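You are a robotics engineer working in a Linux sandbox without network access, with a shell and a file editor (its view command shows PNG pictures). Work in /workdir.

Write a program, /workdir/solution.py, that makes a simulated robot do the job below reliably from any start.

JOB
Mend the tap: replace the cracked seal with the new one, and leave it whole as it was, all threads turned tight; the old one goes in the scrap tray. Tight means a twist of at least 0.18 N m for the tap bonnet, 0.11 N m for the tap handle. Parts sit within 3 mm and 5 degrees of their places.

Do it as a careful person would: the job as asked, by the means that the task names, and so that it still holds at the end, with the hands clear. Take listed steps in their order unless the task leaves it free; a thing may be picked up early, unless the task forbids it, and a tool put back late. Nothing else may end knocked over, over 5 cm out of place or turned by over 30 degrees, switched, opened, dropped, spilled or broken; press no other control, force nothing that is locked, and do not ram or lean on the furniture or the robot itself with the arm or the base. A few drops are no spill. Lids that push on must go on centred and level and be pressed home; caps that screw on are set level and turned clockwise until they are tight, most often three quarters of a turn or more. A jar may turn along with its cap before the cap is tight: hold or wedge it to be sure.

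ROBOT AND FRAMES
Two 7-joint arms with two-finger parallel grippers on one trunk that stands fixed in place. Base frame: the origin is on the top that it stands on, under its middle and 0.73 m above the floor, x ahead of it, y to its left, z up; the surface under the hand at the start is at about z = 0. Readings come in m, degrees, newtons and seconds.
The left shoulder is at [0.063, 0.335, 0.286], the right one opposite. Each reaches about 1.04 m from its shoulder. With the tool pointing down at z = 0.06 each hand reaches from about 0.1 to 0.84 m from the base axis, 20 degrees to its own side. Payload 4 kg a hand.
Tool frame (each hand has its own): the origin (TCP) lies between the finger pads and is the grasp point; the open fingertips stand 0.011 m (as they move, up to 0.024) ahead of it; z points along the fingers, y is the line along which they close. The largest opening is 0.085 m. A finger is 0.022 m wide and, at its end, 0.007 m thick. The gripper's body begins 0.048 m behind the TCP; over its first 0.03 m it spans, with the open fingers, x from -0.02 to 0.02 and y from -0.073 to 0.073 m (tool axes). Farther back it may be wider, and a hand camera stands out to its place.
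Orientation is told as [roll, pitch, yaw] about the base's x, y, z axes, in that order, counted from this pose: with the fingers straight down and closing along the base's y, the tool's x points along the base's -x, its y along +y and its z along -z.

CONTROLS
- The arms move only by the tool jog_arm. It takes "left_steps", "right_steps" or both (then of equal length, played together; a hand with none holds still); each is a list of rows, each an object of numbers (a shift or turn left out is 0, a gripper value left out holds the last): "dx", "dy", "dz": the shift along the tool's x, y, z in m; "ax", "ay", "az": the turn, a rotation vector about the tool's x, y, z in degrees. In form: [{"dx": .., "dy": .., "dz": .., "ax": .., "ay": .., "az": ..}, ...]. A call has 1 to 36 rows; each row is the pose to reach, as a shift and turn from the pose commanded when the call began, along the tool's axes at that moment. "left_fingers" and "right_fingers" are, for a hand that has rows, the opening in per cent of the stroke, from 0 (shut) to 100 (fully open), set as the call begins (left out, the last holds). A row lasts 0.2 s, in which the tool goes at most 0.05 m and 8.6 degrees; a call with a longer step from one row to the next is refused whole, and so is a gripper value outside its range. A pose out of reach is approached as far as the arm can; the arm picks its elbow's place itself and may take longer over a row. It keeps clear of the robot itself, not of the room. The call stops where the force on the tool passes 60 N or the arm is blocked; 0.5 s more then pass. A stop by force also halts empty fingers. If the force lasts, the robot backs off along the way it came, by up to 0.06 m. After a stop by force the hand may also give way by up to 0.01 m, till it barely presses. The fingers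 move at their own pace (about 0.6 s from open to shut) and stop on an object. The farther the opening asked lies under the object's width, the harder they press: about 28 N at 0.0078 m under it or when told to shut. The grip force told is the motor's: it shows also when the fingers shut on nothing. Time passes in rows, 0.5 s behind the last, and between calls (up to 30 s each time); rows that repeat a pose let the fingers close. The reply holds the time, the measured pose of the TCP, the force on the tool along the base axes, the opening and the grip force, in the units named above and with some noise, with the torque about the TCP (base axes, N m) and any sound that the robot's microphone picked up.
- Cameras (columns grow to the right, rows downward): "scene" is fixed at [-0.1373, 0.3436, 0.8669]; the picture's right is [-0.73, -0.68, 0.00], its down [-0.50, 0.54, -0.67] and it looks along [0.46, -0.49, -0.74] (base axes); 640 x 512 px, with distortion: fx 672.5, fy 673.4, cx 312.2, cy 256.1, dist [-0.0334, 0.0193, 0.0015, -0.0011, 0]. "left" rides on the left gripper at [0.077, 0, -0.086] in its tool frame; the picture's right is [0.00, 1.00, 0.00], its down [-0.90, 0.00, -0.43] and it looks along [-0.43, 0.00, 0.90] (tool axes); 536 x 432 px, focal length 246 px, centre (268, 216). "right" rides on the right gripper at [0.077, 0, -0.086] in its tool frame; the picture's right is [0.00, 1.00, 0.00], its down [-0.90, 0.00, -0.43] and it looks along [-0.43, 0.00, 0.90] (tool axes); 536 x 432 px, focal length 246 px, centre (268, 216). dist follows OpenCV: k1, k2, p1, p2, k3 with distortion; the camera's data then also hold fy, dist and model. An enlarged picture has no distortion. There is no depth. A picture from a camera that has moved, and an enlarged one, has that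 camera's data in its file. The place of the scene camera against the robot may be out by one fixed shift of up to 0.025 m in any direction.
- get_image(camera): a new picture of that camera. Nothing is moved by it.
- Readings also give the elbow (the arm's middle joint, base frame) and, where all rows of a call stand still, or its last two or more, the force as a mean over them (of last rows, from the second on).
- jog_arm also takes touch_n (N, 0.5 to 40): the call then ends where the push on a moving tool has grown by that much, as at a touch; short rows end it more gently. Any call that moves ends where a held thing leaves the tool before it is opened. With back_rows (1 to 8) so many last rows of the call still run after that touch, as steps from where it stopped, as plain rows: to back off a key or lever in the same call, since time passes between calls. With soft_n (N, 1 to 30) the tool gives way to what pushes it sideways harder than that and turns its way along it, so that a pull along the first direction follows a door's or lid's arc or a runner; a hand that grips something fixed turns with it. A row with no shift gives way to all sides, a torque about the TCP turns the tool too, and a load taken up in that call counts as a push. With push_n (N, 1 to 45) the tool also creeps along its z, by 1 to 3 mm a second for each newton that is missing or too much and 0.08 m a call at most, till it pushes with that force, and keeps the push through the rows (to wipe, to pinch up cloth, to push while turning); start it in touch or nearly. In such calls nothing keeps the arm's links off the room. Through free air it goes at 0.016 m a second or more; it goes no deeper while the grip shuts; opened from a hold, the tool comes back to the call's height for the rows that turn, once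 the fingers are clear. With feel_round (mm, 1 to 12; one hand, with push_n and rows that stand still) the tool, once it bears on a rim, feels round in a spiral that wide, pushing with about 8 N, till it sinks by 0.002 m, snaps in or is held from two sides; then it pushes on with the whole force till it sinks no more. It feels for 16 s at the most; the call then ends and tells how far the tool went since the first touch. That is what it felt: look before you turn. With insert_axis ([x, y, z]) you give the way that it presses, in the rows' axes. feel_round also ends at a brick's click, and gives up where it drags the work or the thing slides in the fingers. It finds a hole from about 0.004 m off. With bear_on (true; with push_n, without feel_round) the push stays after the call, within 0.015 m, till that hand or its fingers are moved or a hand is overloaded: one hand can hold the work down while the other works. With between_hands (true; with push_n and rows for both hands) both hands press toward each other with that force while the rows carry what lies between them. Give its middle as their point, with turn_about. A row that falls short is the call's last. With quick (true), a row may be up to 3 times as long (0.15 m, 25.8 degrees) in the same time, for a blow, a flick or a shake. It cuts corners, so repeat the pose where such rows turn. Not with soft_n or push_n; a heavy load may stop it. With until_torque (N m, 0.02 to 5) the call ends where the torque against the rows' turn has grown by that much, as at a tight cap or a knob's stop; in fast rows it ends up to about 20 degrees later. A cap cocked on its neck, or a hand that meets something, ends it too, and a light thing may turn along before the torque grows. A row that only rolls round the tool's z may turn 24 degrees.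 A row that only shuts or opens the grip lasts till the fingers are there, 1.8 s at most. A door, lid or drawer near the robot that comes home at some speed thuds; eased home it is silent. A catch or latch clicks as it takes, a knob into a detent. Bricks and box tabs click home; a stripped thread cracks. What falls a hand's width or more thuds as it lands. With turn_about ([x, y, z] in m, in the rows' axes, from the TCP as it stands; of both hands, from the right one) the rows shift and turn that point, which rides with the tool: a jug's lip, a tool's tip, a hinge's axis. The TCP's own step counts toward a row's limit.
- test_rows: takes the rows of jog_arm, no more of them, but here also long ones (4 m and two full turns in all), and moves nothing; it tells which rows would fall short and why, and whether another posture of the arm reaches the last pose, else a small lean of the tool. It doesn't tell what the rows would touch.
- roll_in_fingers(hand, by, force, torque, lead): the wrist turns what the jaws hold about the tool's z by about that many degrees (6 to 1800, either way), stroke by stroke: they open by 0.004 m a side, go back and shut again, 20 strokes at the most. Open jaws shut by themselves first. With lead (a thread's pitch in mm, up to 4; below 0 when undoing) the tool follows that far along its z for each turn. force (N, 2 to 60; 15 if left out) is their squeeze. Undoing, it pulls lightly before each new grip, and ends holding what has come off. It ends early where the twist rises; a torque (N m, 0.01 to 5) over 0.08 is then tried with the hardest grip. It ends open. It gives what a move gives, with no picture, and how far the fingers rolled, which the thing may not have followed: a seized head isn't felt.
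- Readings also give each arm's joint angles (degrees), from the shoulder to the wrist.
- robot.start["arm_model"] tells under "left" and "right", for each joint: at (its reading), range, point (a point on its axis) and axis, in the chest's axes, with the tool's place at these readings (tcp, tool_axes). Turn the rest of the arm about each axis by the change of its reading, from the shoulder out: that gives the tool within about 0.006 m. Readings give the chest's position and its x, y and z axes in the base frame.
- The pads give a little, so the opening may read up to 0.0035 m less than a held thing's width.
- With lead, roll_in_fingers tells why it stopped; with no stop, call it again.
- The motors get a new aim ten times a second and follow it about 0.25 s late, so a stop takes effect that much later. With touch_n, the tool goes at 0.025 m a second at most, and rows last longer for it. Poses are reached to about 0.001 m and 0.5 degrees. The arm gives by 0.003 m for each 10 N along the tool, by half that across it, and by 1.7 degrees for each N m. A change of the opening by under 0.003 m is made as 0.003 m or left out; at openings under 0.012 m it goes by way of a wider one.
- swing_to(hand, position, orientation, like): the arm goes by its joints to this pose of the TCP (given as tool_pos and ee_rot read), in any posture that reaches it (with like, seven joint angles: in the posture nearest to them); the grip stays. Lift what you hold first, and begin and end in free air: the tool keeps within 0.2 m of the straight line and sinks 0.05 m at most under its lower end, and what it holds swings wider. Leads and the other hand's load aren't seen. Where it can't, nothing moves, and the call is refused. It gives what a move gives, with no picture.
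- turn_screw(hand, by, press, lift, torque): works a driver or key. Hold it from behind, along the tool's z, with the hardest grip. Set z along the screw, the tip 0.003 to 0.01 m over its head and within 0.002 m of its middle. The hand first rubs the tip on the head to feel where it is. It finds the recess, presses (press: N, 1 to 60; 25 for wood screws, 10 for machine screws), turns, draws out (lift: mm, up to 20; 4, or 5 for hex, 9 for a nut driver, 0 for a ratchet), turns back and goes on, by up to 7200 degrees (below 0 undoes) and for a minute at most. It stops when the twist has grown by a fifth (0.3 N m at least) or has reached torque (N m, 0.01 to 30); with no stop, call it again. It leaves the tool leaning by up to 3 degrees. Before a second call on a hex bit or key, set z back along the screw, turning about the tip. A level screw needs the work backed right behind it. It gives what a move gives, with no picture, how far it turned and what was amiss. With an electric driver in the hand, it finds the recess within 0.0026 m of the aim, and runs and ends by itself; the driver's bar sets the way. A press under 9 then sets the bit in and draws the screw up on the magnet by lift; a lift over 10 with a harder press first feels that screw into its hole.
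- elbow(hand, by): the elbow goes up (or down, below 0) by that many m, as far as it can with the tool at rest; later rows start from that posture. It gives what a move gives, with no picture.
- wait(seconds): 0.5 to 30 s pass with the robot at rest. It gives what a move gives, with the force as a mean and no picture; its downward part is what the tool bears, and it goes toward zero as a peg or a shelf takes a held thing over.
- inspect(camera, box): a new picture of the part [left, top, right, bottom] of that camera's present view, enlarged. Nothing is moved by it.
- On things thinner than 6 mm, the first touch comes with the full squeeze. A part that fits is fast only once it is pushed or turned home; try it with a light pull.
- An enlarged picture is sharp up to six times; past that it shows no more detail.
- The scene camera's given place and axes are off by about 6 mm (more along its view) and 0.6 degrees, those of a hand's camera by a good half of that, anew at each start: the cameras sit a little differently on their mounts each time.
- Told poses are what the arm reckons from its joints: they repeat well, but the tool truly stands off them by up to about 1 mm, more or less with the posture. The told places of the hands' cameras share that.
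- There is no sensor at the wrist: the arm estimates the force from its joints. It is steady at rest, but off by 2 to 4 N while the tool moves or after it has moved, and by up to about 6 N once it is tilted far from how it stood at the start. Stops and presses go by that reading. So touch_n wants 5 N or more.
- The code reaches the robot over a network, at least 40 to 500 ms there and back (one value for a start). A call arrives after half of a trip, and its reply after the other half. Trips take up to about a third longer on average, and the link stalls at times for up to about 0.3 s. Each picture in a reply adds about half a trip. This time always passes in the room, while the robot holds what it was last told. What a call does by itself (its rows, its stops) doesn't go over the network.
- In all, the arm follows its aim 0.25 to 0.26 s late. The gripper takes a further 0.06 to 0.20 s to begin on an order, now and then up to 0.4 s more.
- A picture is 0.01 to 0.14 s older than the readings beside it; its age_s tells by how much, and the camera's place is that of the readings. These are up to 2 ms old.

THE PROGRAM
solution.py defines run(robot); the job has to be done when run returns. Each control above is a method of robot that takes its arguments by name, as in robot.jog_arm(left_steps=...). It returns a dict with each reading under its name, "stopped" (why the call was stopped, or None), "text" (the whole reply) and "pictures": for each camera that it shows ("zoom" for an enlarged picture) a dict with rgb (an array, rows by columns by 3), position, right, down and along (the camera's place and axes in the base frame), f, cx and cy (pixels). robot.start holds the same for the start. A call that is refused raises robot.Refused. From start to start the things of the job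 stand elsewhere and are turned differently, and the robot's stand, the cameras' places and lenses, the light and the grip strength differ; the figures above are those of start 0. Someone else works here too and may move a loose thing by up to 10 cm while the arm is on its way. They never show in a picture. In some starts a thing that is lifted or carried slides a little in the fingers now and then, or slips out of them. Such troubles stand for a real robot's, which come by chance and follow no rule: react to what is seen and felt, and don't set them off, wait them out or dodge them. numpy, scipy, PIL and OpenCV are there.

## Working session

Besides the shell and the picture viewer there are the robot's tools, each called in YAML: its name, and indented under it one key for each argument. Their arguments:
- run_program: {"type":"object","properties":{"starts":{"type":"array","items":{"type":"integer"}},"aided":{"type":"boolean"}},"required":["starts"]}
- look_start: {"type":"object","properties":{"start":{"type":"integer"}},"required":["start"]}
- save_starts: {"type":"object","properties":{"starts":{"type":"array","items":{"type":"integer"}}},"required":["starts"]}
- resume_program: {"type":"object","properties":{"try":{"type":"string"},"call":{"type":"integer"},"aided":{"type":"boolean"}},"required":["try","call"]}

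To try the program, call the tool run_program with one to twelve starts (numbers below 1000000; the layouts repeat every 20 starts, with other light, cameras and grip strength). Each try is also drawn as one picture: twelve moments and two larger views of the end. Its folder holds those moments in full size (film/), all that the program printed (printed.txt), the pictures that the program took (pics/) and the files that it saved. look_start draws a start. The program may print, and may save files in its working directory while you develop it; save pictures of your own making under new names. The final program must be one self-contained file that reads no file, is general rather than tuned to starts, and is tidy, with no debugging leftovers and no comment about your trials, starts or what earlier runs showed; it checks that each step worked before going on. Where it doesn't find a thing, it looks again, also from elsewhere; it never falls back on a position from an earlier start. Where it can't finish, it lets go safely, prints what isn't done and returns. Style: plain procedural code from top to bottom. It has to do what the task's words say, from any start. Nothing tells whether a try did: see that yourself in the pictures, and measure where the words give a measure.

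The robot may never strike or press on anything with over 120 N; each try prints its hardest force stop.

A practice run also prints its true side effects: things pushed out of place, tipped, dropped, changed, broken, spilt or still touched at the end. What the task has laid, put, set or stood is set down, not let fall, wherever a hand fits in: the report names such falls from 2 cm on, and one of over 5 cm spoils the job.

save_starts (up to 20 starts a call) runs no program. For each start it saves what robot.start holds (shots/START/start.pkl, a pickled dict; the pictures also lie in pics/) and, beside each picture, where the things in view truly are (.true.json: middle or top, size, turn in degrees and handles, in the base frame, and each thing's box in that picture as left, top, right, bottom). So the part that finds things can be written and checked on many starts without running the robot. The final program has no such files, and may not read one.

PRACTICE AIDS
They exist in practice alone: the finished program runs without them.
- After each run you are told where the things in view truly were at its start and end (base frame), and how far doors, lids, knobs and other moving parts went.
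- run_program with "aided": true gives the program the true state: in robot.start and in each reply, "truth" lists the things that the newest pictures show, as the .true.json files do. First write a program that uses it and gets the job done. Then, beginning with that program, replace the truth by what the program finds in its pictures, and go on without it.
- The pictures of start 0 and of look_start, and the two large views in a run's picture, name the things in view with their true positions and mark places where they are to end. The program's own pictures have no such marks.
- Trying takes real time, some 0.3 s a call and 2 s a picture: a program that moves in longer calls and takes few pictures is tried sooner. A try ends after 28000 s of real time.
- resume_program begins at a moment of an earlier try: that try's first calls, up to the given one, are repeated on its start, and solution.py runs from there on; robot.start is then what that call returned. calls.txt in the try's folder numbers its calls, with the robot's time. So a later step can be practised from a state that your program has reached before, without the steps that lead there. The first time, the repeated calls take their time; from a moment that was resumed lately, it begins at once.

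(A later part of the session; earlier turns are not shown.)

```bash
cd /workdir/w && wc -l p_head.py v_core.py v_plan.py p_move.py p_job.py d_hooks.py && cat build.sh && cat p_head.py && cat v_core.py
```

```text
   66 p_head.py
  259 v_core.py
  188 v_plan.py
  397 p_move.py
  688 p_job.py
   93 d_hooks.py
 1691 total
cd /workdir/w
cat p_head.py v_core.py > all.py; printf '\n\n' >> all.py; cat v_plan.py p_move.py p_job.py >> all.py
if [ "$1" = final ]; then cp all.py ../solution.py; else cat all.py d_hooks.py $2 > ../solution.py; fi
python3 lint.py; python3 -c "import ast;ast.parse(open('/workdir/solution.py').read())"
"""Mend the tap: handle and bonnet off, cracked seal into the scrap tray, new seal on, all screwed tight again.

Lengths are in metres unless marked. A pose is [x, y, z, roll, pitch, yaw] of a tool, angles in degrees;
its pitch is called the lean. One arm works at a time while the other waits at its side.
"""
import cv2
import numpy as np
from scipy.optimize import least_squares
from scipy.spatial.transform import Rotation

UP = np.array([0.0, 0.0, 1.0])
SIDE = {'left': 1, 'right': -1}
SHOULDER = np.array([0.063, 0.335, 0.286])
POSTS = [((0, 0), 0.14), ((0.063, 0.335), 0.2), ((0.063, -0.335), 0.2)]  # trunk and arm bases, with a berth for each
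PARKED = [-45, 0, 0, 86, 0, 94, 125]  # joint angles of a waiting arm
YAWS = range(-150, 151, 15)
LEANS = (-35, -20, -10, 0, 10, 20, 35, 45, 55)
TOO_AWKWARD = 40
STUD_TOP = 0.127
TRAY_FLOOR = 0.004
STROKE = 120  # degrees of one turn of the wrist on a thread
TIGHT = 0.23  # N m that a thread has to bear

# The table top as a map of square cells.
CELL = 0.002
CELLS = np.stack(np.meshgrid(np.arange(-0.16, 0.78, CELL), np.arange(-0.56, 0.6, CELL), 0.0, indexing='ij'), -1)[:, :, 0]
WORK_AREA = (CELLS[..., 0] > -0.06) & (CELLS[..., 0] < 0.56) & (abs(CELLS[..., 1] - 0.02) < 0.48)
MAST_CELLS = (abs(CELLS[..., 0] + 0.02) < 0.09) & (abs(CELLS[..., 1]) < 0.034) | (np.linalg.norm(CELLS, axis=2) < 0.05)
ARM_CELLS = np.hypot(CELLS[..., 0] - SHOULDER[0], abs(CELLS[..., 1]) - SHOULDER[1]) < 0.048
ROBOT_CELLS = MAST_CELLS | ARM_CELLS

# Edges of a finger pad as its camera sees them: both ends (mm, y from the pad's face), points, brighter side.
PAD_EDGES = [((8, 0.2, 21.45), (-8, 0.2, 21.45), 12, -1), ((-11.2, 0.2, 19), (-11.2, 0.2, -12), 20, -1),
             ((10.9, 5.5, 17.75), (10.9, 2.5, 17.75), 6, -1), ((10.9, 6.8, -12), (10.9, 6.8, 10), 10, 1),
             ((10.9, 1.7, 17), (10.9, 1.7, -12), 12, 1), ((10.9, 3, -16.2), (10.9, 6.5, -16.2), 8, 1),
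             ((-11.2, 0.8, -16.1), (-11.2, 3, -16.1), 5, -1)]

# The round parts. profile, rims, flanks and bore are (radius, height) in mm; seat is the height of the centre on
# the whole tap; the pads shut to `shut` and hold `grip` above the centre, `depth` ahead of the tool's origin.
# The seals have no thread (no turns), are soft, and are the same either way up.
HANDLE = dict(name='handle', width=0.0305, height=0.079, taper=0.058, seat=0.1535, pitch=0.00125, turns=6,
              shut=0.0185, grip=0.0245, depth=0.0, bore=[(0, 0), (0, 79)],
              profile=[(12, 0), (12, 17), (11.2, 18), (15.5, 59), (15.5, 72), (10, 79)],
              rims=[(12, 0), (12, 17), (15.7, 59), (15.8, 66), (15.5, 72), (10, 79)],
              flanks=[((12, 1), (12, 16), 5), ((11.4, 20), (15.3, 57), 14)])
HANDLE_FOOT = dict(HANDLE, width=0.024, shut=0.016, grip=-0.031)  # the same part, taken by its other end
BONNET = dict(name='bonnet', width=0.034, height=0.023, taper=0.0, seat=0.0895, pitch=0.0015, turns=3,
              shut=0.022, grip=0.0, depth=0.016, bore=[(12.6, 0), (12.4, 20), (5.4, 21), (5.4, 23)],
              profile=[(17.1, 0), (17.1, 19), (16.3, 22), (15.6, 23)],
              rims=[(17, 0), (13, 0), (17.1, 18.9), (15.55, 23), (5.6, 22.9)], flanks=[((17, 1), (17, 18), 6)])
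NEW_SEAL = dict(name='new seal', width=0.0207, height=0.011, taper=0.0, seat=0.0915, pitch=0.0, turns=0,
                shut=0.017, grip=0.0, depth=0.021, bore=[(5.2, 0), (5.2, 11)],
                profile=[(9.7, 0), (10.5, 0.7), (10.5, 10.3), (9.7, 11)],
                rims=[(6.3, 0), (5.2, 1), (10.5, 0.7), (10.5, 10.3), (5.2, 10), (6.3, 11)],
                flanks=[((10.5, 1), (10.5, 10), 4)])
OLD_SEAL = dict(NEW_SEAL, name='cracked seal')
PARTS = (HANDLE, BONNET, OLD_SEAL, NEW_SEAL)

state = {}  # the robot, its last readings, the commanded poses, the cameras, the working hand, what it holds
world = {}  # where things were last seen


class Setback(Exception):
    """Something did not go as planned."""


# ---------------------------------------------------------------- pictures and edges

def unit(v):
    return v / np.linalg.norm(v, axis=-1, keepdims=True)


def turned(rotvec):
    return Rotation.from_rotvec(rotvec).as_matrix()


def project(pic, points):
    """Pixel places of points of the base frame."""
    d = np.asarray(points) - pic['position']
    scale = pic['f'] / np.maximum(d @ pic['along'], 1e-3)
    return np.stack([pic['cx'] + scale * (d @ pic['right']), pic['cy'] + scale * (d @ pic['down'])], -1)


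def sample(image, uv):
    flat = (uv.reshape(len(uv), -1, 2) - 0.5).astype(np.float32)
    values = cv2.remap(image, flat[..., 0], flat[..., 1], cv2.INTER_LINEAR, borderMode=cv2.BORDER_REPLICATE)
    return values.reshape(uv.shape[:-1] + image.shape[2:])


def tones(pic, blur):
    """The picture blurred, on a scale that gives dark and bright edges a like weight."""
    if ('tones', blur) not in pic:
        pic['tones', blur] = 60 * np.log(cv2.GaussianBlur(pic['rgb'].astype(np.float32), (0, 0), blur) + 40)
    return pic['tones', blur]


def in_picture(pic, uv, margin=3):
    return ((uv > margin) & (uv < np.array(pic['rgb'].shape[1::-1]) - margin)).all(-1)


def in_pixels(pic, points, tangents):
    """Pixel places of edge points, and the directions across the edges."""
    uv = project(pic, points)
    along = unit(project(pic, points + 1e-4 * tangents) - uv)
    return uv, along[..., ::-1] * [1, -1]


def nearest_edges(pic, uv, across, sign, reach):
    """Offset to the clearest edge near each point, and a weight from 0 to 1 for it."""
    steps = np.arange(-reach - 1, reach + 1.01, 0.5)
    profile = sample(tones(pic, 1.0), uv[:, None] + steps[None, :, None] * across[:, None])
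    change, steps = profile[:, 2:] - profile[:, :-2], steps[1:-1]
    strength = np.linalg.norm(change, axis=2) * (change.sum(2) * np.reshape(sign, (-1, 1)) >= 0)
    peak = np.zeros_like(strength, bool)
    peak[:, 1:-1] = (strength[:, 1:-1] >= strength[:, :-2]) & (strength[:, 1:-1] > strength[:, 2:])
    worth = peak * strength / (strength + 6) * np.exp(-0.5 * (steps / reach) ** 2)
    k, rows = np.clip(worth.argmax(1), 1, len(steps) - 2), np.arange(len(uv))
    a, b, c = strength[rows, k - 1], strength[rows, k], strength[rows, k + 1]
    offset = steps[k] + 0.5 * np.clip((a - c) / (2 * (a - 2 * b + c) - 1e-9), -1, 1)
    return offset, b / (b + 2) * (b > 1.0) * peak[rows, k] * in_picture(pic, uv)


def fit_edges(pic, pixels, start, expected, spread, reach, sign=0):
    """One round of drawing a model's edges, pixels(values), onto those of the picture."""
    uv, across = pixels(start)
    offset, weight = nearest_edges(pic, uv, across, sign, reach)
    target, scale = uv + offset[:, None] * across, max(0.7, reach / 4)

    def misses(values):
        return ((pixels(values)[0] - target) * across).sum(1)

    def cost(values):
        e = misses(values) / scale
        return np.r_[weight * np.sign(e) * np.sqrt(np.log1p(e * e)), (values - expected) / spread]

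    values = least_squares(cost, start, x_scale=spread, max_nfev=8).x
    matched = (abs(misses(values)) < 1.2) & (weight > 0)
    return values, matched.sum() / max(in_picture(pic, uv).sum(), len(uv) / 2)


def best_shift(pic, points, tangents, shifts, width, sign=None):
    """The shift that lays the edge points best on edges about `width` pixels wide, and its score."""
    across = in_pixels(pic, points, tangents)[1] * width
    image = tones(pic, width / 2)
    scores = []
    for some in np.array_split(shifts, len(shifts) // 2000 + 1):
        uv = project(pic, points + some[:, None])
        change = sample(image, uv + across) - sample(image, uv - across)
        change = np.linalg.norm(change, axis=2) if sign is None else change.mean(2) * sign
        scores.append(np.mean(change / (abs(change) + 15) * in_picture(pic, uv), 1))
    scores = np.concatenate(scores)
    return shifts[scores.argmax()], scores.max()


def grid(step, *halves):
    axes = [np.arange(-round(half / step), round(half / step) + 1) * step for half in halves]
    return np.stack(np.meshgrid(*axes), -1).reshape(-1, len(halves))


def line(a, b, count):
    a, b = np.array(a, float), np.array(b, float)
    return np.linspace(a, b, count), np.tile(unit(b - a), (count, 1))


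def joined(edges):
    return np.vstack([e[0] for e in edges]), np.vstack([e[1] for e in edges])


# ---------------------------------------------------------------- the hand cameras' true places

def remounted(pic, mount):
    """The picture with its camera shifted and turned (tool axes) from the told place."""
    axes = pic['tool'][1]
    turn = turned(axes @ mount[3:])
    return dict(pic, position=pic['position'] + axes @ mount[:3],
                **{name: turn @ pic[name] for name in ('right', 'down', 'along')})


def fit_mount(pic):
    """How far a hand's camera is off its told place, from the edges of that hand's finger pads."""
    edges, sign = [], []
    for side in (1, -1):
        for a, b, count, brighter in PAD_EDGES:
            a, b = ((np.array(end) / 1000 + [0, pic['opening'] / 2, 0]) * [1, side, 1] for end in (a, b))
            edges.append(line(a, b, count))
            sign += [brighter * side] * count
    (origin, axes), (points, tangents), sign = pic['tool'], joined(edges), np.array(sign)
    points, tangents = origin + points @ axes.T, tangents @ axes.T
    shift, _ = best_shift(pic, points, tangents, grid(0.0007, 0.011, 0.009, 0.014) @ axes.T, 4, sign)
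    mount, spread = np.r_[-shift @ axes, 0, 0, 0], np.array([0.003, 0.003, 0.004, 0.004, 0.004, 0.004])
    for reach in (6, 4, 2, 2):
        mount, match = fit_edges(pic, lambda m: in_pixels(remounted(pic, m), points, tangents),
                                 mount, np.zeros(6), spread, reach, sign)
    return mount, match


# ---------------------------------------------------------------- round parts

def resting_height(part, axis):
    """How high a part's centre is over what it rests on."""
    radii, heights = np.array(part['profile']).T / 1000
    return np.max(radii * np.hypot(*axis[:2]) - (heights - part['height'] / 2) * axis[2])


def resting_axes(part):
    """The axes of a part that stands, that lies on its side, and that stands on its head: a list for each."""
    headings = np.radians(np.arange(0, 360 if part['turns'] else 180, 5 if part is HANDLE else 10))
    lying = [unit(np.array([np.cos(heading), np.sin(heading), part['taper']])) for heading in headings]
    return [[UP], lying] + [[-UP]] * bool(part['turns'])


def hidden_by_fingers(pic, points):
    origin, axes = pic['tool']
    eye, points = (pic['position'] - origin) @ axes, (points - origin) @ axes
    path = points[:, None] + np.linspace(0, 0.5, 40)[None, :, None] * (eye - points)[:, None]
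    x, y, z = abs(path[..., 0]), abs(path[..., 1]) - pic['opening'] / 2, path[..., 2]
    pads = (x < 0.012) & (y > -0.0005) & (y < 0.008) & (z < 0.025)
    links = (x < 0.016) & (y > 0.004) & (y < 0.025) & (z < 0.012)
    return (pads | links).any(1)


def outline(pic, part, centre, axis):
    """Points and tangents of the rims and flanks of a round part that the camera can see; a grip makes it oval."""
    radii, heights = np.array(part['profile']).T / 1000
    foot = centre - axis * heights[-1] / 2
    eye = pic['position'] - foot
    eye_height = eye @ axis
    eye_out = np.linalg.norm(eye - eye_height * axis)
    u = (eye - eye_height * axis) / eye_out
    v = np.cross(axis, u)
    edges = []
    for radius, height in np.array(part['rims']) / 1000:
        angle = np.linspace(-np.pi, np.pi, int(16 + 2400 * radius), endpoint=False)[:, None]
        edges.append((foot + height * axis + radius * (np.cos(angle) * u + np.sin(angle) * v),
                      np.cos(angle) * v - np.sin(angle) * u))
    for (r0, z0), (r1, z1), count in part['flanks']:
        cosine = (r0 + (r1 - r0) / (z1 - z0) * (eye_height * 1000 - z0)) / 1000 / eye_out
        for side in (1, -1) if abs(cosine) < 1 else ():
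            out = cosine * u + side * np.sqrt(1 - cosine ** 2) * v
            edges.append(line(foot + (r0 * out + z0 * axis) / 1000, foot + (r1 * out + z1 * axis) / 1000, count))
    points, tangents = joined(edges)
    path = points[:, None] - foot + np.geomspace(0.0005, 0.1, 40)[None, :, None] * unit(pic['position'] - points)[:, None]
    up = path @ axis
    out = np.linalg.norm(path - up[..., None] * axis, axis=2)
    solid = (up > 2e-4) & (up < heights[-1] - 2e-4) & (out < np.interp(up, heights, radii) - 3e-4)
    solid &= out > np.interp(up, *(np.array(part['bore']).T[::-1] / 1000)) + 2e-4
    jaws, squash = pic['tool'][1][:, 1], max(0, 1 - pic['opening'] / part['width'])
    for direction, growth in ((jaws, -0.85 * squash), (np.cross(jaws, axis), 0.15 * squash)):
        points += growth * np.outer((points - centre) @ direction, direction)
    seen = np.flatnonzero(~solid.any(1) & ~hidden_by_fingers(pic, points))
    patches = np.round(project(pic, points[seen]) * np.linalg.norm(eye) / pic['f'] / 0.001)
    seen = seen[np.unique(patches, axis=0, return_index=True)[1]]
    return points[seen], tangents[seen]


def fit_part(pic, part, centre, axis, spread, frame=np.eye(3)):
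    """A round part's centre and axis drawn onto the picture, and the share of its edges that match.

    spread tells how far it may shift along, and turn about, the axes of the frame.
    """
    values, match = np.zeros(6), 0.0
    for reach in (6, 4, 2, 2):
        here, turn = centre + frame @ values[:3], turned(frame @ values[3:])
        points, tangents = outline(pic, part, here, turn @ axis)
        if len(points) < 20:
            return centre, axis, 0.0
        points, tangents = (points - here) @ turn, tangents @ turn

        def pixels(v):
            q = turned(frame @ v[3:])
            return in_pixels(pic, centre + frame @ v[:3] + points @ q.T, tangents @ q.T)

        values, match = fit_edges(pic, pixels, values, np.zeros(6), np.array(spread), reach)
    return centre + frame @ values[:3], turned(frame @ values[3:]) @ axis, match


def has_its_colour(pic, part, centre, axis):
    """The new seal is blue, and no other part is; the cracked one is a reddish brown all over."""
    offsets = outline(pic, part, centre, axis)[0] - centre
    outer = offsets[np.argsort(np.linalg.norm(np.cross(offsets, axis), axis=1))[len(offsets) // 2:]]
    red, green, blue = np.log(sample(pic['rgb'].astype(np.float32), project(pic, centre + 0.8 * outer)[None])[0] + 12).T
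    if part is OLD_SEAL:
        return np.percentile(red - green, 25) > 0.19
    return (np.median(blue - red) > 0.4) == (part is NEW_SEAL)


def find_part(pic, part, guesses, shifts, spread, frame=np.eye(3), width=3):
    """Centre, axis and match of the best fit of a part, starting from guesses (centre, axis) and shifts of them."""
    starts = guesses[:1]
    for centre, axis in guesses:
        points, tangents = outline(pic, part, centre, axis)
        if len(points) >= 20:
            starts.append((centre + best_shift(pic, points, tangents, shifts, width)[0], axis))
    fits = [fit_part(pic, part, centre, axis, spread, frame) for centre, axis in starts]
    fits = [fit for fit in fits if fit[2] > 0.2 and has_its_colour(pic, part, *fit[:2])]
    return max(fits, key=lambda fit: fit[2], default=(*guesses[0], 0.0))


def find_near(pic, part, guesses, radius, leeway=0.0):
    """A part that rests within this radius of one of the guesses; leeway frees its height and its tilt."""
    pixel = np.linalg.norm(guesses[0][0] - pic['position']) / pic['f']
    step = max(3 * pixel, radius / 25)
    spread = [0.003, 0.003, 0.0001 + leeway, 0.005 + 30 * leeway, 0.005 + 30 * leeway, 0.1]
    return find_part(pic, part, guesses, grid(step, radius, radius, 0), spread, width=step / pixel)


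def find_on_stud(pic, part, centre, rise):
    """A part on the stud, at this centre or up to `rise` above it."""
    shifts = grid(0.0006, 0.0012, 0.0012, rise / 2 + 0.003) + rise / 2 * UP
    return find_part(pic, part, [(centre, UP)], shifts, [0.0003, 0.0003, 0.003, 0.005, 0.005, 0.005])


def find_in_fingers(pic, part, centre, axis):
    """A held part, in the tool's axes; it may have slid, or swung about the line of the jaws."""
    origin, axes = pic['tool']
    pivot, fits = centre + part['grip'] * axis, []
    for tilts, reach in (([0], 0.002), (range(-30, 31, 5), 0.012)):
        turns = [turned([0, np.radians(tilt), 0]) for tilt in tilts]
        guesses = [(origin + axes @ (pivot + turn @ (centre - pivot)), axes @ turn @ axis) for turn in turns]
        shifts = grid(0.0006, reach, 0, reach) @ axes.T
        fits.append(find_part(pic, part, guesses, shifts, [0.003, 0.001, 0.003, 0.03, 0.08, 0.03], axes))
        if fits[0][2] > 0.7:
            break
    seen, along, match = fits[-1] if fits[-1][2] > fits[0][2] + 0.05 else fits[0]
    return (seen - origin) @ axes, along @ axes, match
```

```bash
cd /workdir/w && cat p_move.py
```

```text
# ---------------------------------------------------------------- moving an arm

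def axes_of(pose):
    return Rotation.from_euler('xyz', pose[3:], degrees=True).as_matrix() @ np.diag([-1.0, 1.0, -1.0])


def raised(pose, by):
    return pose + [0, 0, by, 0, 0, 0]


def backed(pose, by):
    """The pose drawn back along the fingers."""
    return np.r_[pose[:3] - by * axes_of(pose)[:, 2], pose[3:]]


def reading(hand, name):
    return np.array(state['readings'][f'{hand}_{name}'])


def measured(hand):
    return np.r_[reading(hand, 'tool_pos'), reading(hand, 'ee_rot')]


def rows_to(hand, poses):
    start = state['aim'][hand]
    axes, rows = axes_of(start), []
    for pose in poses:
        turn = Rotation.from_matrix(axes.T @ axes_of(pose)).as_rotvec(degrees=True)
        rows.append(dict(zip(('dx', 'dy', 'dz', 'ax', 'ay', 'az'), map(float, np.r_[(pose - start)[:3] @ axes, turn]))))
    return {f'{hand}_steps': rows}


def jog(hand, poses, opening=None, bound=False, **options):
    """Play these poses as rows; True unless the call was stopped. bound: the tool holds on to something fixed."""
    if opening is not None:
        options[f'{hand}_fingers'] = float(np.clip(opening / 0.085 * 100, 0, 100))
    state['readings'] = state['robot'].jog_arm(**rows_to(hand, poses), **options)
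    stopped, miss = state['readings']['stopped'], measured(hand) - poses[-1]
    if stopped or np.linalg.norm(miss[:3]) > (0.006 if bound else 0.0015) or max(abs(miss[3:])) > 3:
        state['aim'][hand] = measured(hand)
    else:
        state['aim'][hand] = poses[-1] + (0 if bound else 0.25) * miss
    if state['held'] and reading(state['hand'], 'finger_force') < 1.5:
        part, state['held'] = state['held'][0], None
        world['last seen'][part['name']] = measured(state['hand'])[:3]
        raise Setback(f"the {part['name']} has slipped out of the fingers")
    return not stopped


def straight(start, end, pace=0.04, turn=7.5):
    angle = np.linalg.norm(end[3:] - start[3:])
    count = int(max(1, np.ceil(np.linalg.norm(end[:3] - start[:3]) / pace), np.ceil(angle / turn)))
    return list(np.linspace(start, end, count + 1)[1:])


def path_by(corners, pace=0.04):
    return [pose for a, b in zip(corners, corners[1:]) if max(abs(a - b)) > 1e-6 for pose in straight(a, b, pace)]


def glide(hand, poses, opening=None, **options):
    """Play a path of any length; True unless it was stopped. A leaning hand draws the elbow down, so lift it often."""
    start = state['aim'][hand]
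    leaning = max(abs(start[4]), abs(poses[-1][4])) > 25 and 'touch_n' not in options
    chunk = 4 if leaning else 18 if abs(poses[-1][5] - start[5]) > 150 else 32
    for k in range(0, len(poses), chunk):
        rows = straight(state['aim'][hand], poses[k], 0.045, 8) + poses[k + 1:k + chunk]
        if not jog(hand, rows, opening if k == 0 else None, **options):
            return False
        if leaning and reading(hand, 'elbow')[2] < min(0.48, arm_points(hand, state['aim'][hand])[0][2] - 0.02):
            state['readings'] = state['robot'].elbow(hand=hand, by=0.2)
    return True


def feel_to(hand, pose, force=9, pace=0.005):
    """Go slowly toward a pose; True if nothing was touched on the way."""
    return glide(hand, straight(state['aim'][hand], pose, pace), touch_n=force)


def is_at(hand, pose):
    miss = measured(hand) - pose
    return np.linalg.norm(miss[:3]) < 0.003 and max(abs(miss[3:])) < 2


def go(hand, *waypoints, opening=None):
    """Go through free air by these poses, and make sure of the last one."""
    for _ in range(3):
        whole = glide(hand, path_by([state['aim'][hand], *waypoints]) + [waypoints[-1]], opening)
        if is_at(hand, waypoints[-1]):
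            return
        if not whole:
            break
        waypoints = waypoints[-1:]
    raise Setback(f'the {hand} arm did not get to where it was sent')


def set_fingers(hand, opening):
    jog(hand, [state['aim'][hand]], opening, bound=True)


# ---------------------------------------------------------------- room for the hand

def same_place(a, b):
    return b is not None and np.linalg.norm(a[:2] - b[:2]) < 0.009


def height_map(without=None):
    """How high things stand on each cell of the table, leaving out the stud and the parts at one place."""
    heights = np.maximum(world['clutter'], world['leaflet'])
    tap, tray = world['tap'], world['tray']
    layers = [(box_cells(tap, -0.021, 0.1, 0.07), 0.0047), (box_cells(tap, -0.06, 0.115, 0.014), 0.075),
              (box_cells(tap, 0.045, 0.07, 0.028), 0.085), (box_cells(tap, 0.066, 0.078, 0.045), 0.106),
              (box_cells(tray, -0.066, 0.066, 0.051) & ~box_cells(tray, -0.062, 0.062, 0.047), 0.026),
              (box_cells(tray, -0.066, 0.066, 0.051), TRAY_FLOOR), (MAST_CELLS, 0.108), (ARM_CELLS, 0.34)]
    if not same_place(tap, without):
        layers.append((round_cells(tap, 0.017), STUD_TOP))
    for part, centre, axis in world['parts'].values():
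        if not same_place(centre, without):
            layers += [(round_cells(centre + k * part['height'] * axis, part['width'] / 2),
                        centre[2] + resting_height(part, -axis)) for k in (-0.35, 0, 0.35)]
    for cells, height in layers:
        heights[cells] = np.maximum(heights[cells], height)
    return heights


def obstacles(without=None):
    """The tops of the things that stand on the table, as a thinned list of points."""
    heights = cv2.dilate(height_map(without), np.ones((3, 3), np.uint8))[1::3, 1::3]
    return (CELLS[1::3, 1::3] + heights[..., None] * UP)[heights > 0.006]


def hand_balls(opening):
    """The hand as balls (x, y, z, radius) in tool axes."""
    balls = [(0, 0, z, 0.047) for z in (-0.11, -0.16, -0.21, -0.26, -0.31)]
    for side in (1, -1):
        pad = opening / 2 + 0.004
        balls += [(x, side * pad, z, 0.005) for x in (-0.007, 0.007) for z in (0.019, 0.005)]
        balls += [(0, side * (pad + 0.009), -0.008, 0.015), (0, side * (pad / 2 + 0.031), -0.035, 0.018),
                  (0, side * 0.044, -0.068, 0.024), (0.085, side * 0.01, -0.097, 0.028)]
    return np.array(balls)


def placed(balls, pose):
    return np.c_[pose[:3] + balls[:, :3] @ axes_of(pose).T, balls[:, 3]]


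def clearance(balls, tops):
    """The least gap between these balls and the things on the table, up to 0.05."""
    near = tops[np.linalg.norm(tops[:, :2] - balls[:, :2].mean(0), axis=1) < 0.28]
    gaps = balls[:, None, :3] - near
    gaps[..., 2] = np.maximum(gaps[..., 2], 0)
    return min(0.05, (np.linalg.norm(gaps, axis=2) - balls[:, 3:]).min(initial=1))


def arm_points(hand, pose):
    """Elbow and wrist of an arm that holds this pose with its elbow up."""
    wrist = pose[:3] - 0.3125 * axes_of(pose)[:, 2]
    out = wrist - SHOULDER * [1, SIDE[hand], 1]
    reach = np.linalg.norm(out)
    slope = np.arcsin(out[2] / reach) - np.arccos(np.clip((reach ** 2 - 0.0783) / (0.6286 * reach), -1, 1))
    return wrist - 0.3143 * (np.cos(slope) * unit(out * [1, 1, 0]) + np.sin(slope) * UP), wrist


def wrist_reach(hand, pose):
    return np.linalg.norm(arm_points(hand, pose)[1] - SHOULDER * [1, SIDE[hand], 1])


def bearing(hand, place):
    """The yaw at which the hand's camera would point at its own shoulder: the wrist's end of travel."""
    return np.degrees(np.arctan2(place[1] - SIDE[hand] * SHOULDER[1], place[0] - SHOULDER[0]))


def easy_yaw(hand, place, wish=0.0):
    return np.clip(wish, *np.sort(bearing(hand, place) + SIDE[hand] * np.array([50, 250])))


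def strain(hand, pose):
    """How awkward a pose is for this arm: under 1 is comfortable."""
    axes, (elbow, wrist) = axes_of(pose), arm_points(hand, pose)
    reach, camera = wrist_reach(hand, pose), pose[:3] + axes @ [0.085, 0, -0.097]
    cramped = max(0, 0.29 - reach) + max(0, reach - 0.68) + 10 * max(0, 0.04 - camera[2])
    cramped += max(0, 0.15 - np.linalg.norm((camera - SHOULDER * [1, -SIDE[hand], 1])[:2]))
    cramped += 2 * max(0, min(-pose[0], 0.05 - SIDE[hand] * pose[1]))  # across and behind the trunk
    bend = np.degrees(np.arccos(axes[:, 2] @ unit(wrist - elbow)))
    twisted = abs(pose[5] - easy_yaw(hand, wrist, pose[5])) / 2 + max(0, bend - 105)
    return (cramped / 0.016) ** 2 + (twisted / 5) ** 2 + (pose[4] / 22) ** 2 + abs(pose[5]) / 150


def awkwardness(hand, pose, opening, tops):
    """The arm's strain at a pose, plus how hemmed in the hand is there."""
    cost, balls = strain(hand, pose), placed(hand_balls(opening), pose)
    forearm = np.c_[np.linspace(*arm_points(hand, pose), 5), np.full(5, 0.07)]
    before = placed(hand_balls(opening), backed(pose, 0.05))
    if (cost > TOO_AWKWARD or max(np.r_[balls, before, forearm] @ [1, 0, 0, 1]) > world['wall']
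            or clearance(before, tops) < 0.006 or clearance(forearm, tops[tops[:, 2] < 0.3]) < 0):
        return np.inf
    crowding = ((0.05 - clearance(balls, tops)) / 0.036) ** 8
    return cost + 30 * crowding / (30 + crowding)


def round_the_robot(a, b, depth=2):
    """The waypoints that it takes between two poses to pass in front of the trunk and the arms' bases."""
    for post, berth in POSTS if depth else ():
        out = np.linspace(a, b, 21)[:, :2] - post
        radii = np.linalg.norm(out, axis=1)
        if radii.min() < min(berth, radii[0], radii[-1]) - 0.015:
            angle = np.arctan2(out[[0, -1], 1], out[[0, -1], 0]).mean()
            via = np.r_[post + (berth + 0.02) * np.array([np.cos(angle), np.sin(angle)]), (a + b)[2:] / 2]
            return round_the_robot(a, via, depth - 1) + [via] + round_the_robot(via, b, depth - 1)
    return []


def upright(pose):
    """The pose with little lean left, unless it is so near the robot that it needs its lean."""
    near = any(np.linalg.norm(pose[:2] - post) < berth - 0.04 for post, berth in POSTS)
    return pose if near else np.r_[pose[:4], np.clip(pose[4], -12, 12), pose[5]]


def off_other_arm(hand, pose):
    """The pose, drawn out into the open if it is too near the other arm's base for the hand to turn there."""
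    near = np.linalg.norm(pose[:2] - SHOULDER[:2] * [1, -SIDE[hand]]) < 0.17
    return pose + near * np.array([0.06, 0.06 * SIDE[hand], 0, 0, 0, 0])


def drawn_in(hand, pose):
    """The pose, moved toward the shoulder if it is at the end of the arm's reach."""
    out = unit((pose[:3] - SHOULDER * [1, SIDE[hand], 1]) * [1, 1, 0])
    return pose - np.r_[1.2 * max(0, wrist_reach(hand, pose) - 0.71) * out, 0, 0, 0]


def room_at(hand, pose, balls, tops):
    """How far a hand is from the things on the table, from grazing the table, and from its own shoulder."""
    balls = placed(balls, pose)
    return min(clearance(balls, tops), min(balls[:, 2] - balls[:, 3]) + 0.01, wrist_reach(hand, pose) - 0.235)


def route(hand, goal):
    """Waypoints to a pose: up as far as needed, across with the hand nearly upright, and straight down.

    A held part is taken round a tall thing rather than high over it.
    """
    start, balls, tops = state['aim'][hand], hand_balls(float(reading(hand, 'width'))), obstacles()
    if state['held']:
        part, centre, axis = state['held']
        balls = np.vstack([balls] + [[*(centre + axis * k * part['height'] / 2), part['width'] / 2] for k in (-0.7, 0.7)])
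    if np.linalg.norm((goal - start)[:2]) < 0.012 and max(abs(goal - start)[3:]) < 12:
        return [goal]
    tops, options = tops[tops[:, 2] < 0.3], []
    aside = np.r_[unit(np.cross((goal - start)[:3] + [1e-6, 0, 0], UP)), 0, 0, 0]
    for level in np.arange(min(start[2], goal[2]), 0.37, 0.02).tolist() + [0.37]:
        ends = [raised(pose, max(0, level - pose[2])) for pose in (start, goal)]
        first, last = (drawn_in(hand, off_other_arm(hand, upright(end))) for end in ends)
        bends = [(first + last) / 2 + by * aside for by in (0.06, -0.06, 0.12, -0.12) if state['held'] and level > 0.2]
        bends = [[bend] for bend in bends if bend[0] > 0.15 and strain(hand, bend) < 5
                 and not round_the_robot(first, bend) + round_the_robot(bend, last)]
        for via in [round_the_robot(first, last)] + bends:
            corners = [ends[0], first, *via, last, ends[1]]
            gap = min(room_at(hand, pose, balls, tops) for pose in corners[:1] + path_by(corners, 0.02))
            if gap > 0.022:
                return corners + [goal]
            options.append((gap, -level, corners))
    return max(options, key=lambda option: option[:2])[2] + [goal]


def travel(hand, goal, opening=None):
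    go(hand, *route(hand, goal), opening=opening)


def park(hand):
    """Take an arm to its own side, with the elbow straight up; one that has wound itself up gets there by its joints."""
    robot, pose = state['robot'], np.array([0.28, 0.55 * SIDE[hand], 0.42, 0, 0, 100 * SIDE[hand]])
    if not is_at(hand, pose):
        try:
            travel(hand, pose)
        except Setback:
            go(hand, raised(state['aim'][hand], max(0, 0.3 - state['aim'][hand][2])))
    if not is_at(hand, pose) or reading(hand, 'elbow')[2] < 0.69:
        try:
            state['readings'] = robot.swing_to(hand=hand, position=pose[:3].tolist(), orientation=pose[3:].tolist(),
                                               like=PARKED)
        except robot.Refused:
            state['readings'] = robot.elbow(hand=hand, by=0.2)
        state['aim'][hand] = measured(hand)


def work_with(hand):
    """Make this the working hand, with the other one out of its way."""
    park('left' if hand == 'right' else 'right')
    state['hand'] = hand


def working_hand_first():
    return sorted(SIDE, key=lambda hand: hand != state['hand'])


def first_in_reach(options):
    """Hand and last pose of the least costly of the options (cost, hand, poses) that its arm can follow."""
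    for cost, hand, poses in sorted(options, key=lambda option: option[0])[:40]:
        if cost < np.inf:
            work_with(hand)
            way = route(hand, poses[0])  # its first rise does no harm by falling short
            text = state['robot'].test_rows(**rows_to(hand, (way[1:] or way) + poses[1:]))['text']
            if 'fall short' not in text:
                return hand, poses[-1]
            state['failed'].append((hand, poses[-1]))
    raise Setback('neither arm has a clear way to the place')


def hover(hands, place, height, yaw, opening, leans=(0,)):
    """Bring one of these hands over a place on the table, pointing at it and turned about so; gives the hand."""
    tops, options = obstacles(), []
    for turn in YAWS:
        for lean in leans:
            for higher in (0, 0.06):
                pose = backed(np.r_[place[:2], 0, 0, lean, turn], height + higher)
                options += [(awkwardness(hand, pose, opening, tops) + abs(turn - yaw) / 40 + abs(lean) / 10
                             + 50 * higher + 2 * (hand != state['hand']), hand, [pose]) for hand in hands]
    hand, pose = first_in_reach(options)
    travel(hand, pose, opening)
    return hand


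# ---------------------------------------------------------------- looking

def with_tool(hand, pic):
    pose = measured(hand)
    return remounted(dict(pic, tool=(pose[:3], axes_of(pose)), opening=float(reading(hand, 'width'))), state['mount'][hand])


def wide_view(hand):
    pic = with_tool(hand, state['robot'].get_image(camera=hand)['pictures'][hand])
    origin, axes = pic['tool']
    state['camera'][hand] = dict(pic, position=(pic['position'] - origin) @ axes,
                                 **{name: pic[name] @ axes for name in ('right', 'down', 'along')})
    return pic


def close_view(hand, centre, radius):
    """An enlarged picture of a ball of that radius round a point."""
    camera, pose = state['camera'][hand], measured(hand)
    point = (centre - pose[:3]) @ axes_of(pose)
    size = np.array(camera['rgb'].shape[1::-1])
    share = np.clip(2 * camera['f'] * radius / max((point - camera['position']) @ camera['along'], 0.01) / size[1], 0.18, 1)
    corner = np.clip(project(camera, point) - share * size / 2, 0, (1 - share) * size)
    box = [int(v) for v in (*corner, *np.minimum(corner + share * size, size))]
    return with_tool(hand, state['robot'].inspect(camera=hand, box=box)['pictures']['zoom'])


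def calibrate(hand):
    """Find the true place of a hand's camera, with the table for a background to the fingers."""
    for yaw in (0, 60, -60, 120, -120):
        hover([hand], (max(world['tap'][0], 0.27), world['tap'][1]), 0.27, yaw, 0.05)
        wide_view(hand)
        pose = measured(hand)
        mount, match = fit_mount(close_view(hand, pose[:3] - 0.004 * axes_of(pose)[:, 2], 0.033))
        if match > 0.8:
            state['mount'][hand] = mount
            return
    raise Setback(f'the {hand} camera gives no clear picture of its fingers')


def view_of(hand, part, centre, margin):
    return close_view(hand, centre, np.hypot(part['height'], part['width']) / 2 + margin + 0.004)


def see_part(hand, part, centre, axis, radius):
    """Note and give the centre and axis of a part that should be within this radius of that centre."""
    centre, axis, match = find_near(view_of(hand, part, centre, radius), part, [(centre, axis)], radius)
    if match < 0.45:
        world['parts'].pop(part['name'], None)
        raise Setback(f"the {part['name']} is not where it should be")
    world['parts'][part['name']] = (part, centre, axis)
    world['last seen'][part['name']] = centre
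    return centre, axis


def height_on_stud(hand, part, rise, least_match):
    """How far over its seat the part is seen on the stud, up to about `rise`; None if it is not seen there."""
    seat = on_stud(part['seat'])
    centre, _, match = find_on_stud(view_of(hand, part, seat + rise / 2 * UP, rise / 2 + 0.004), part, seat, rise)
    if match < least_match:
        return None
    world['parts'][part['name']] = (part, on_stud(max(centre[2], seat[2])), UP)
    return centre[2] - seat[2]


def see_held(hand):
    """Measure how the held part sits in the fingers; True if it sits as it was thought to."""
    part, centre, axis = state['held']
    seen, along, match = find_in_fingers(view_of(hand, part, held_centre(measured(hand)), 0.004), part, centre, axis)
    seen[1] = 0  # the jaws centre what they hold
    if match > 0.45:
        state['held'] = (part, seen, along)
    return match <= 0.45 or np.linalg.norm(seen - centre) < 0.001 and along @ axis > np.cos(np.radians(2))
```

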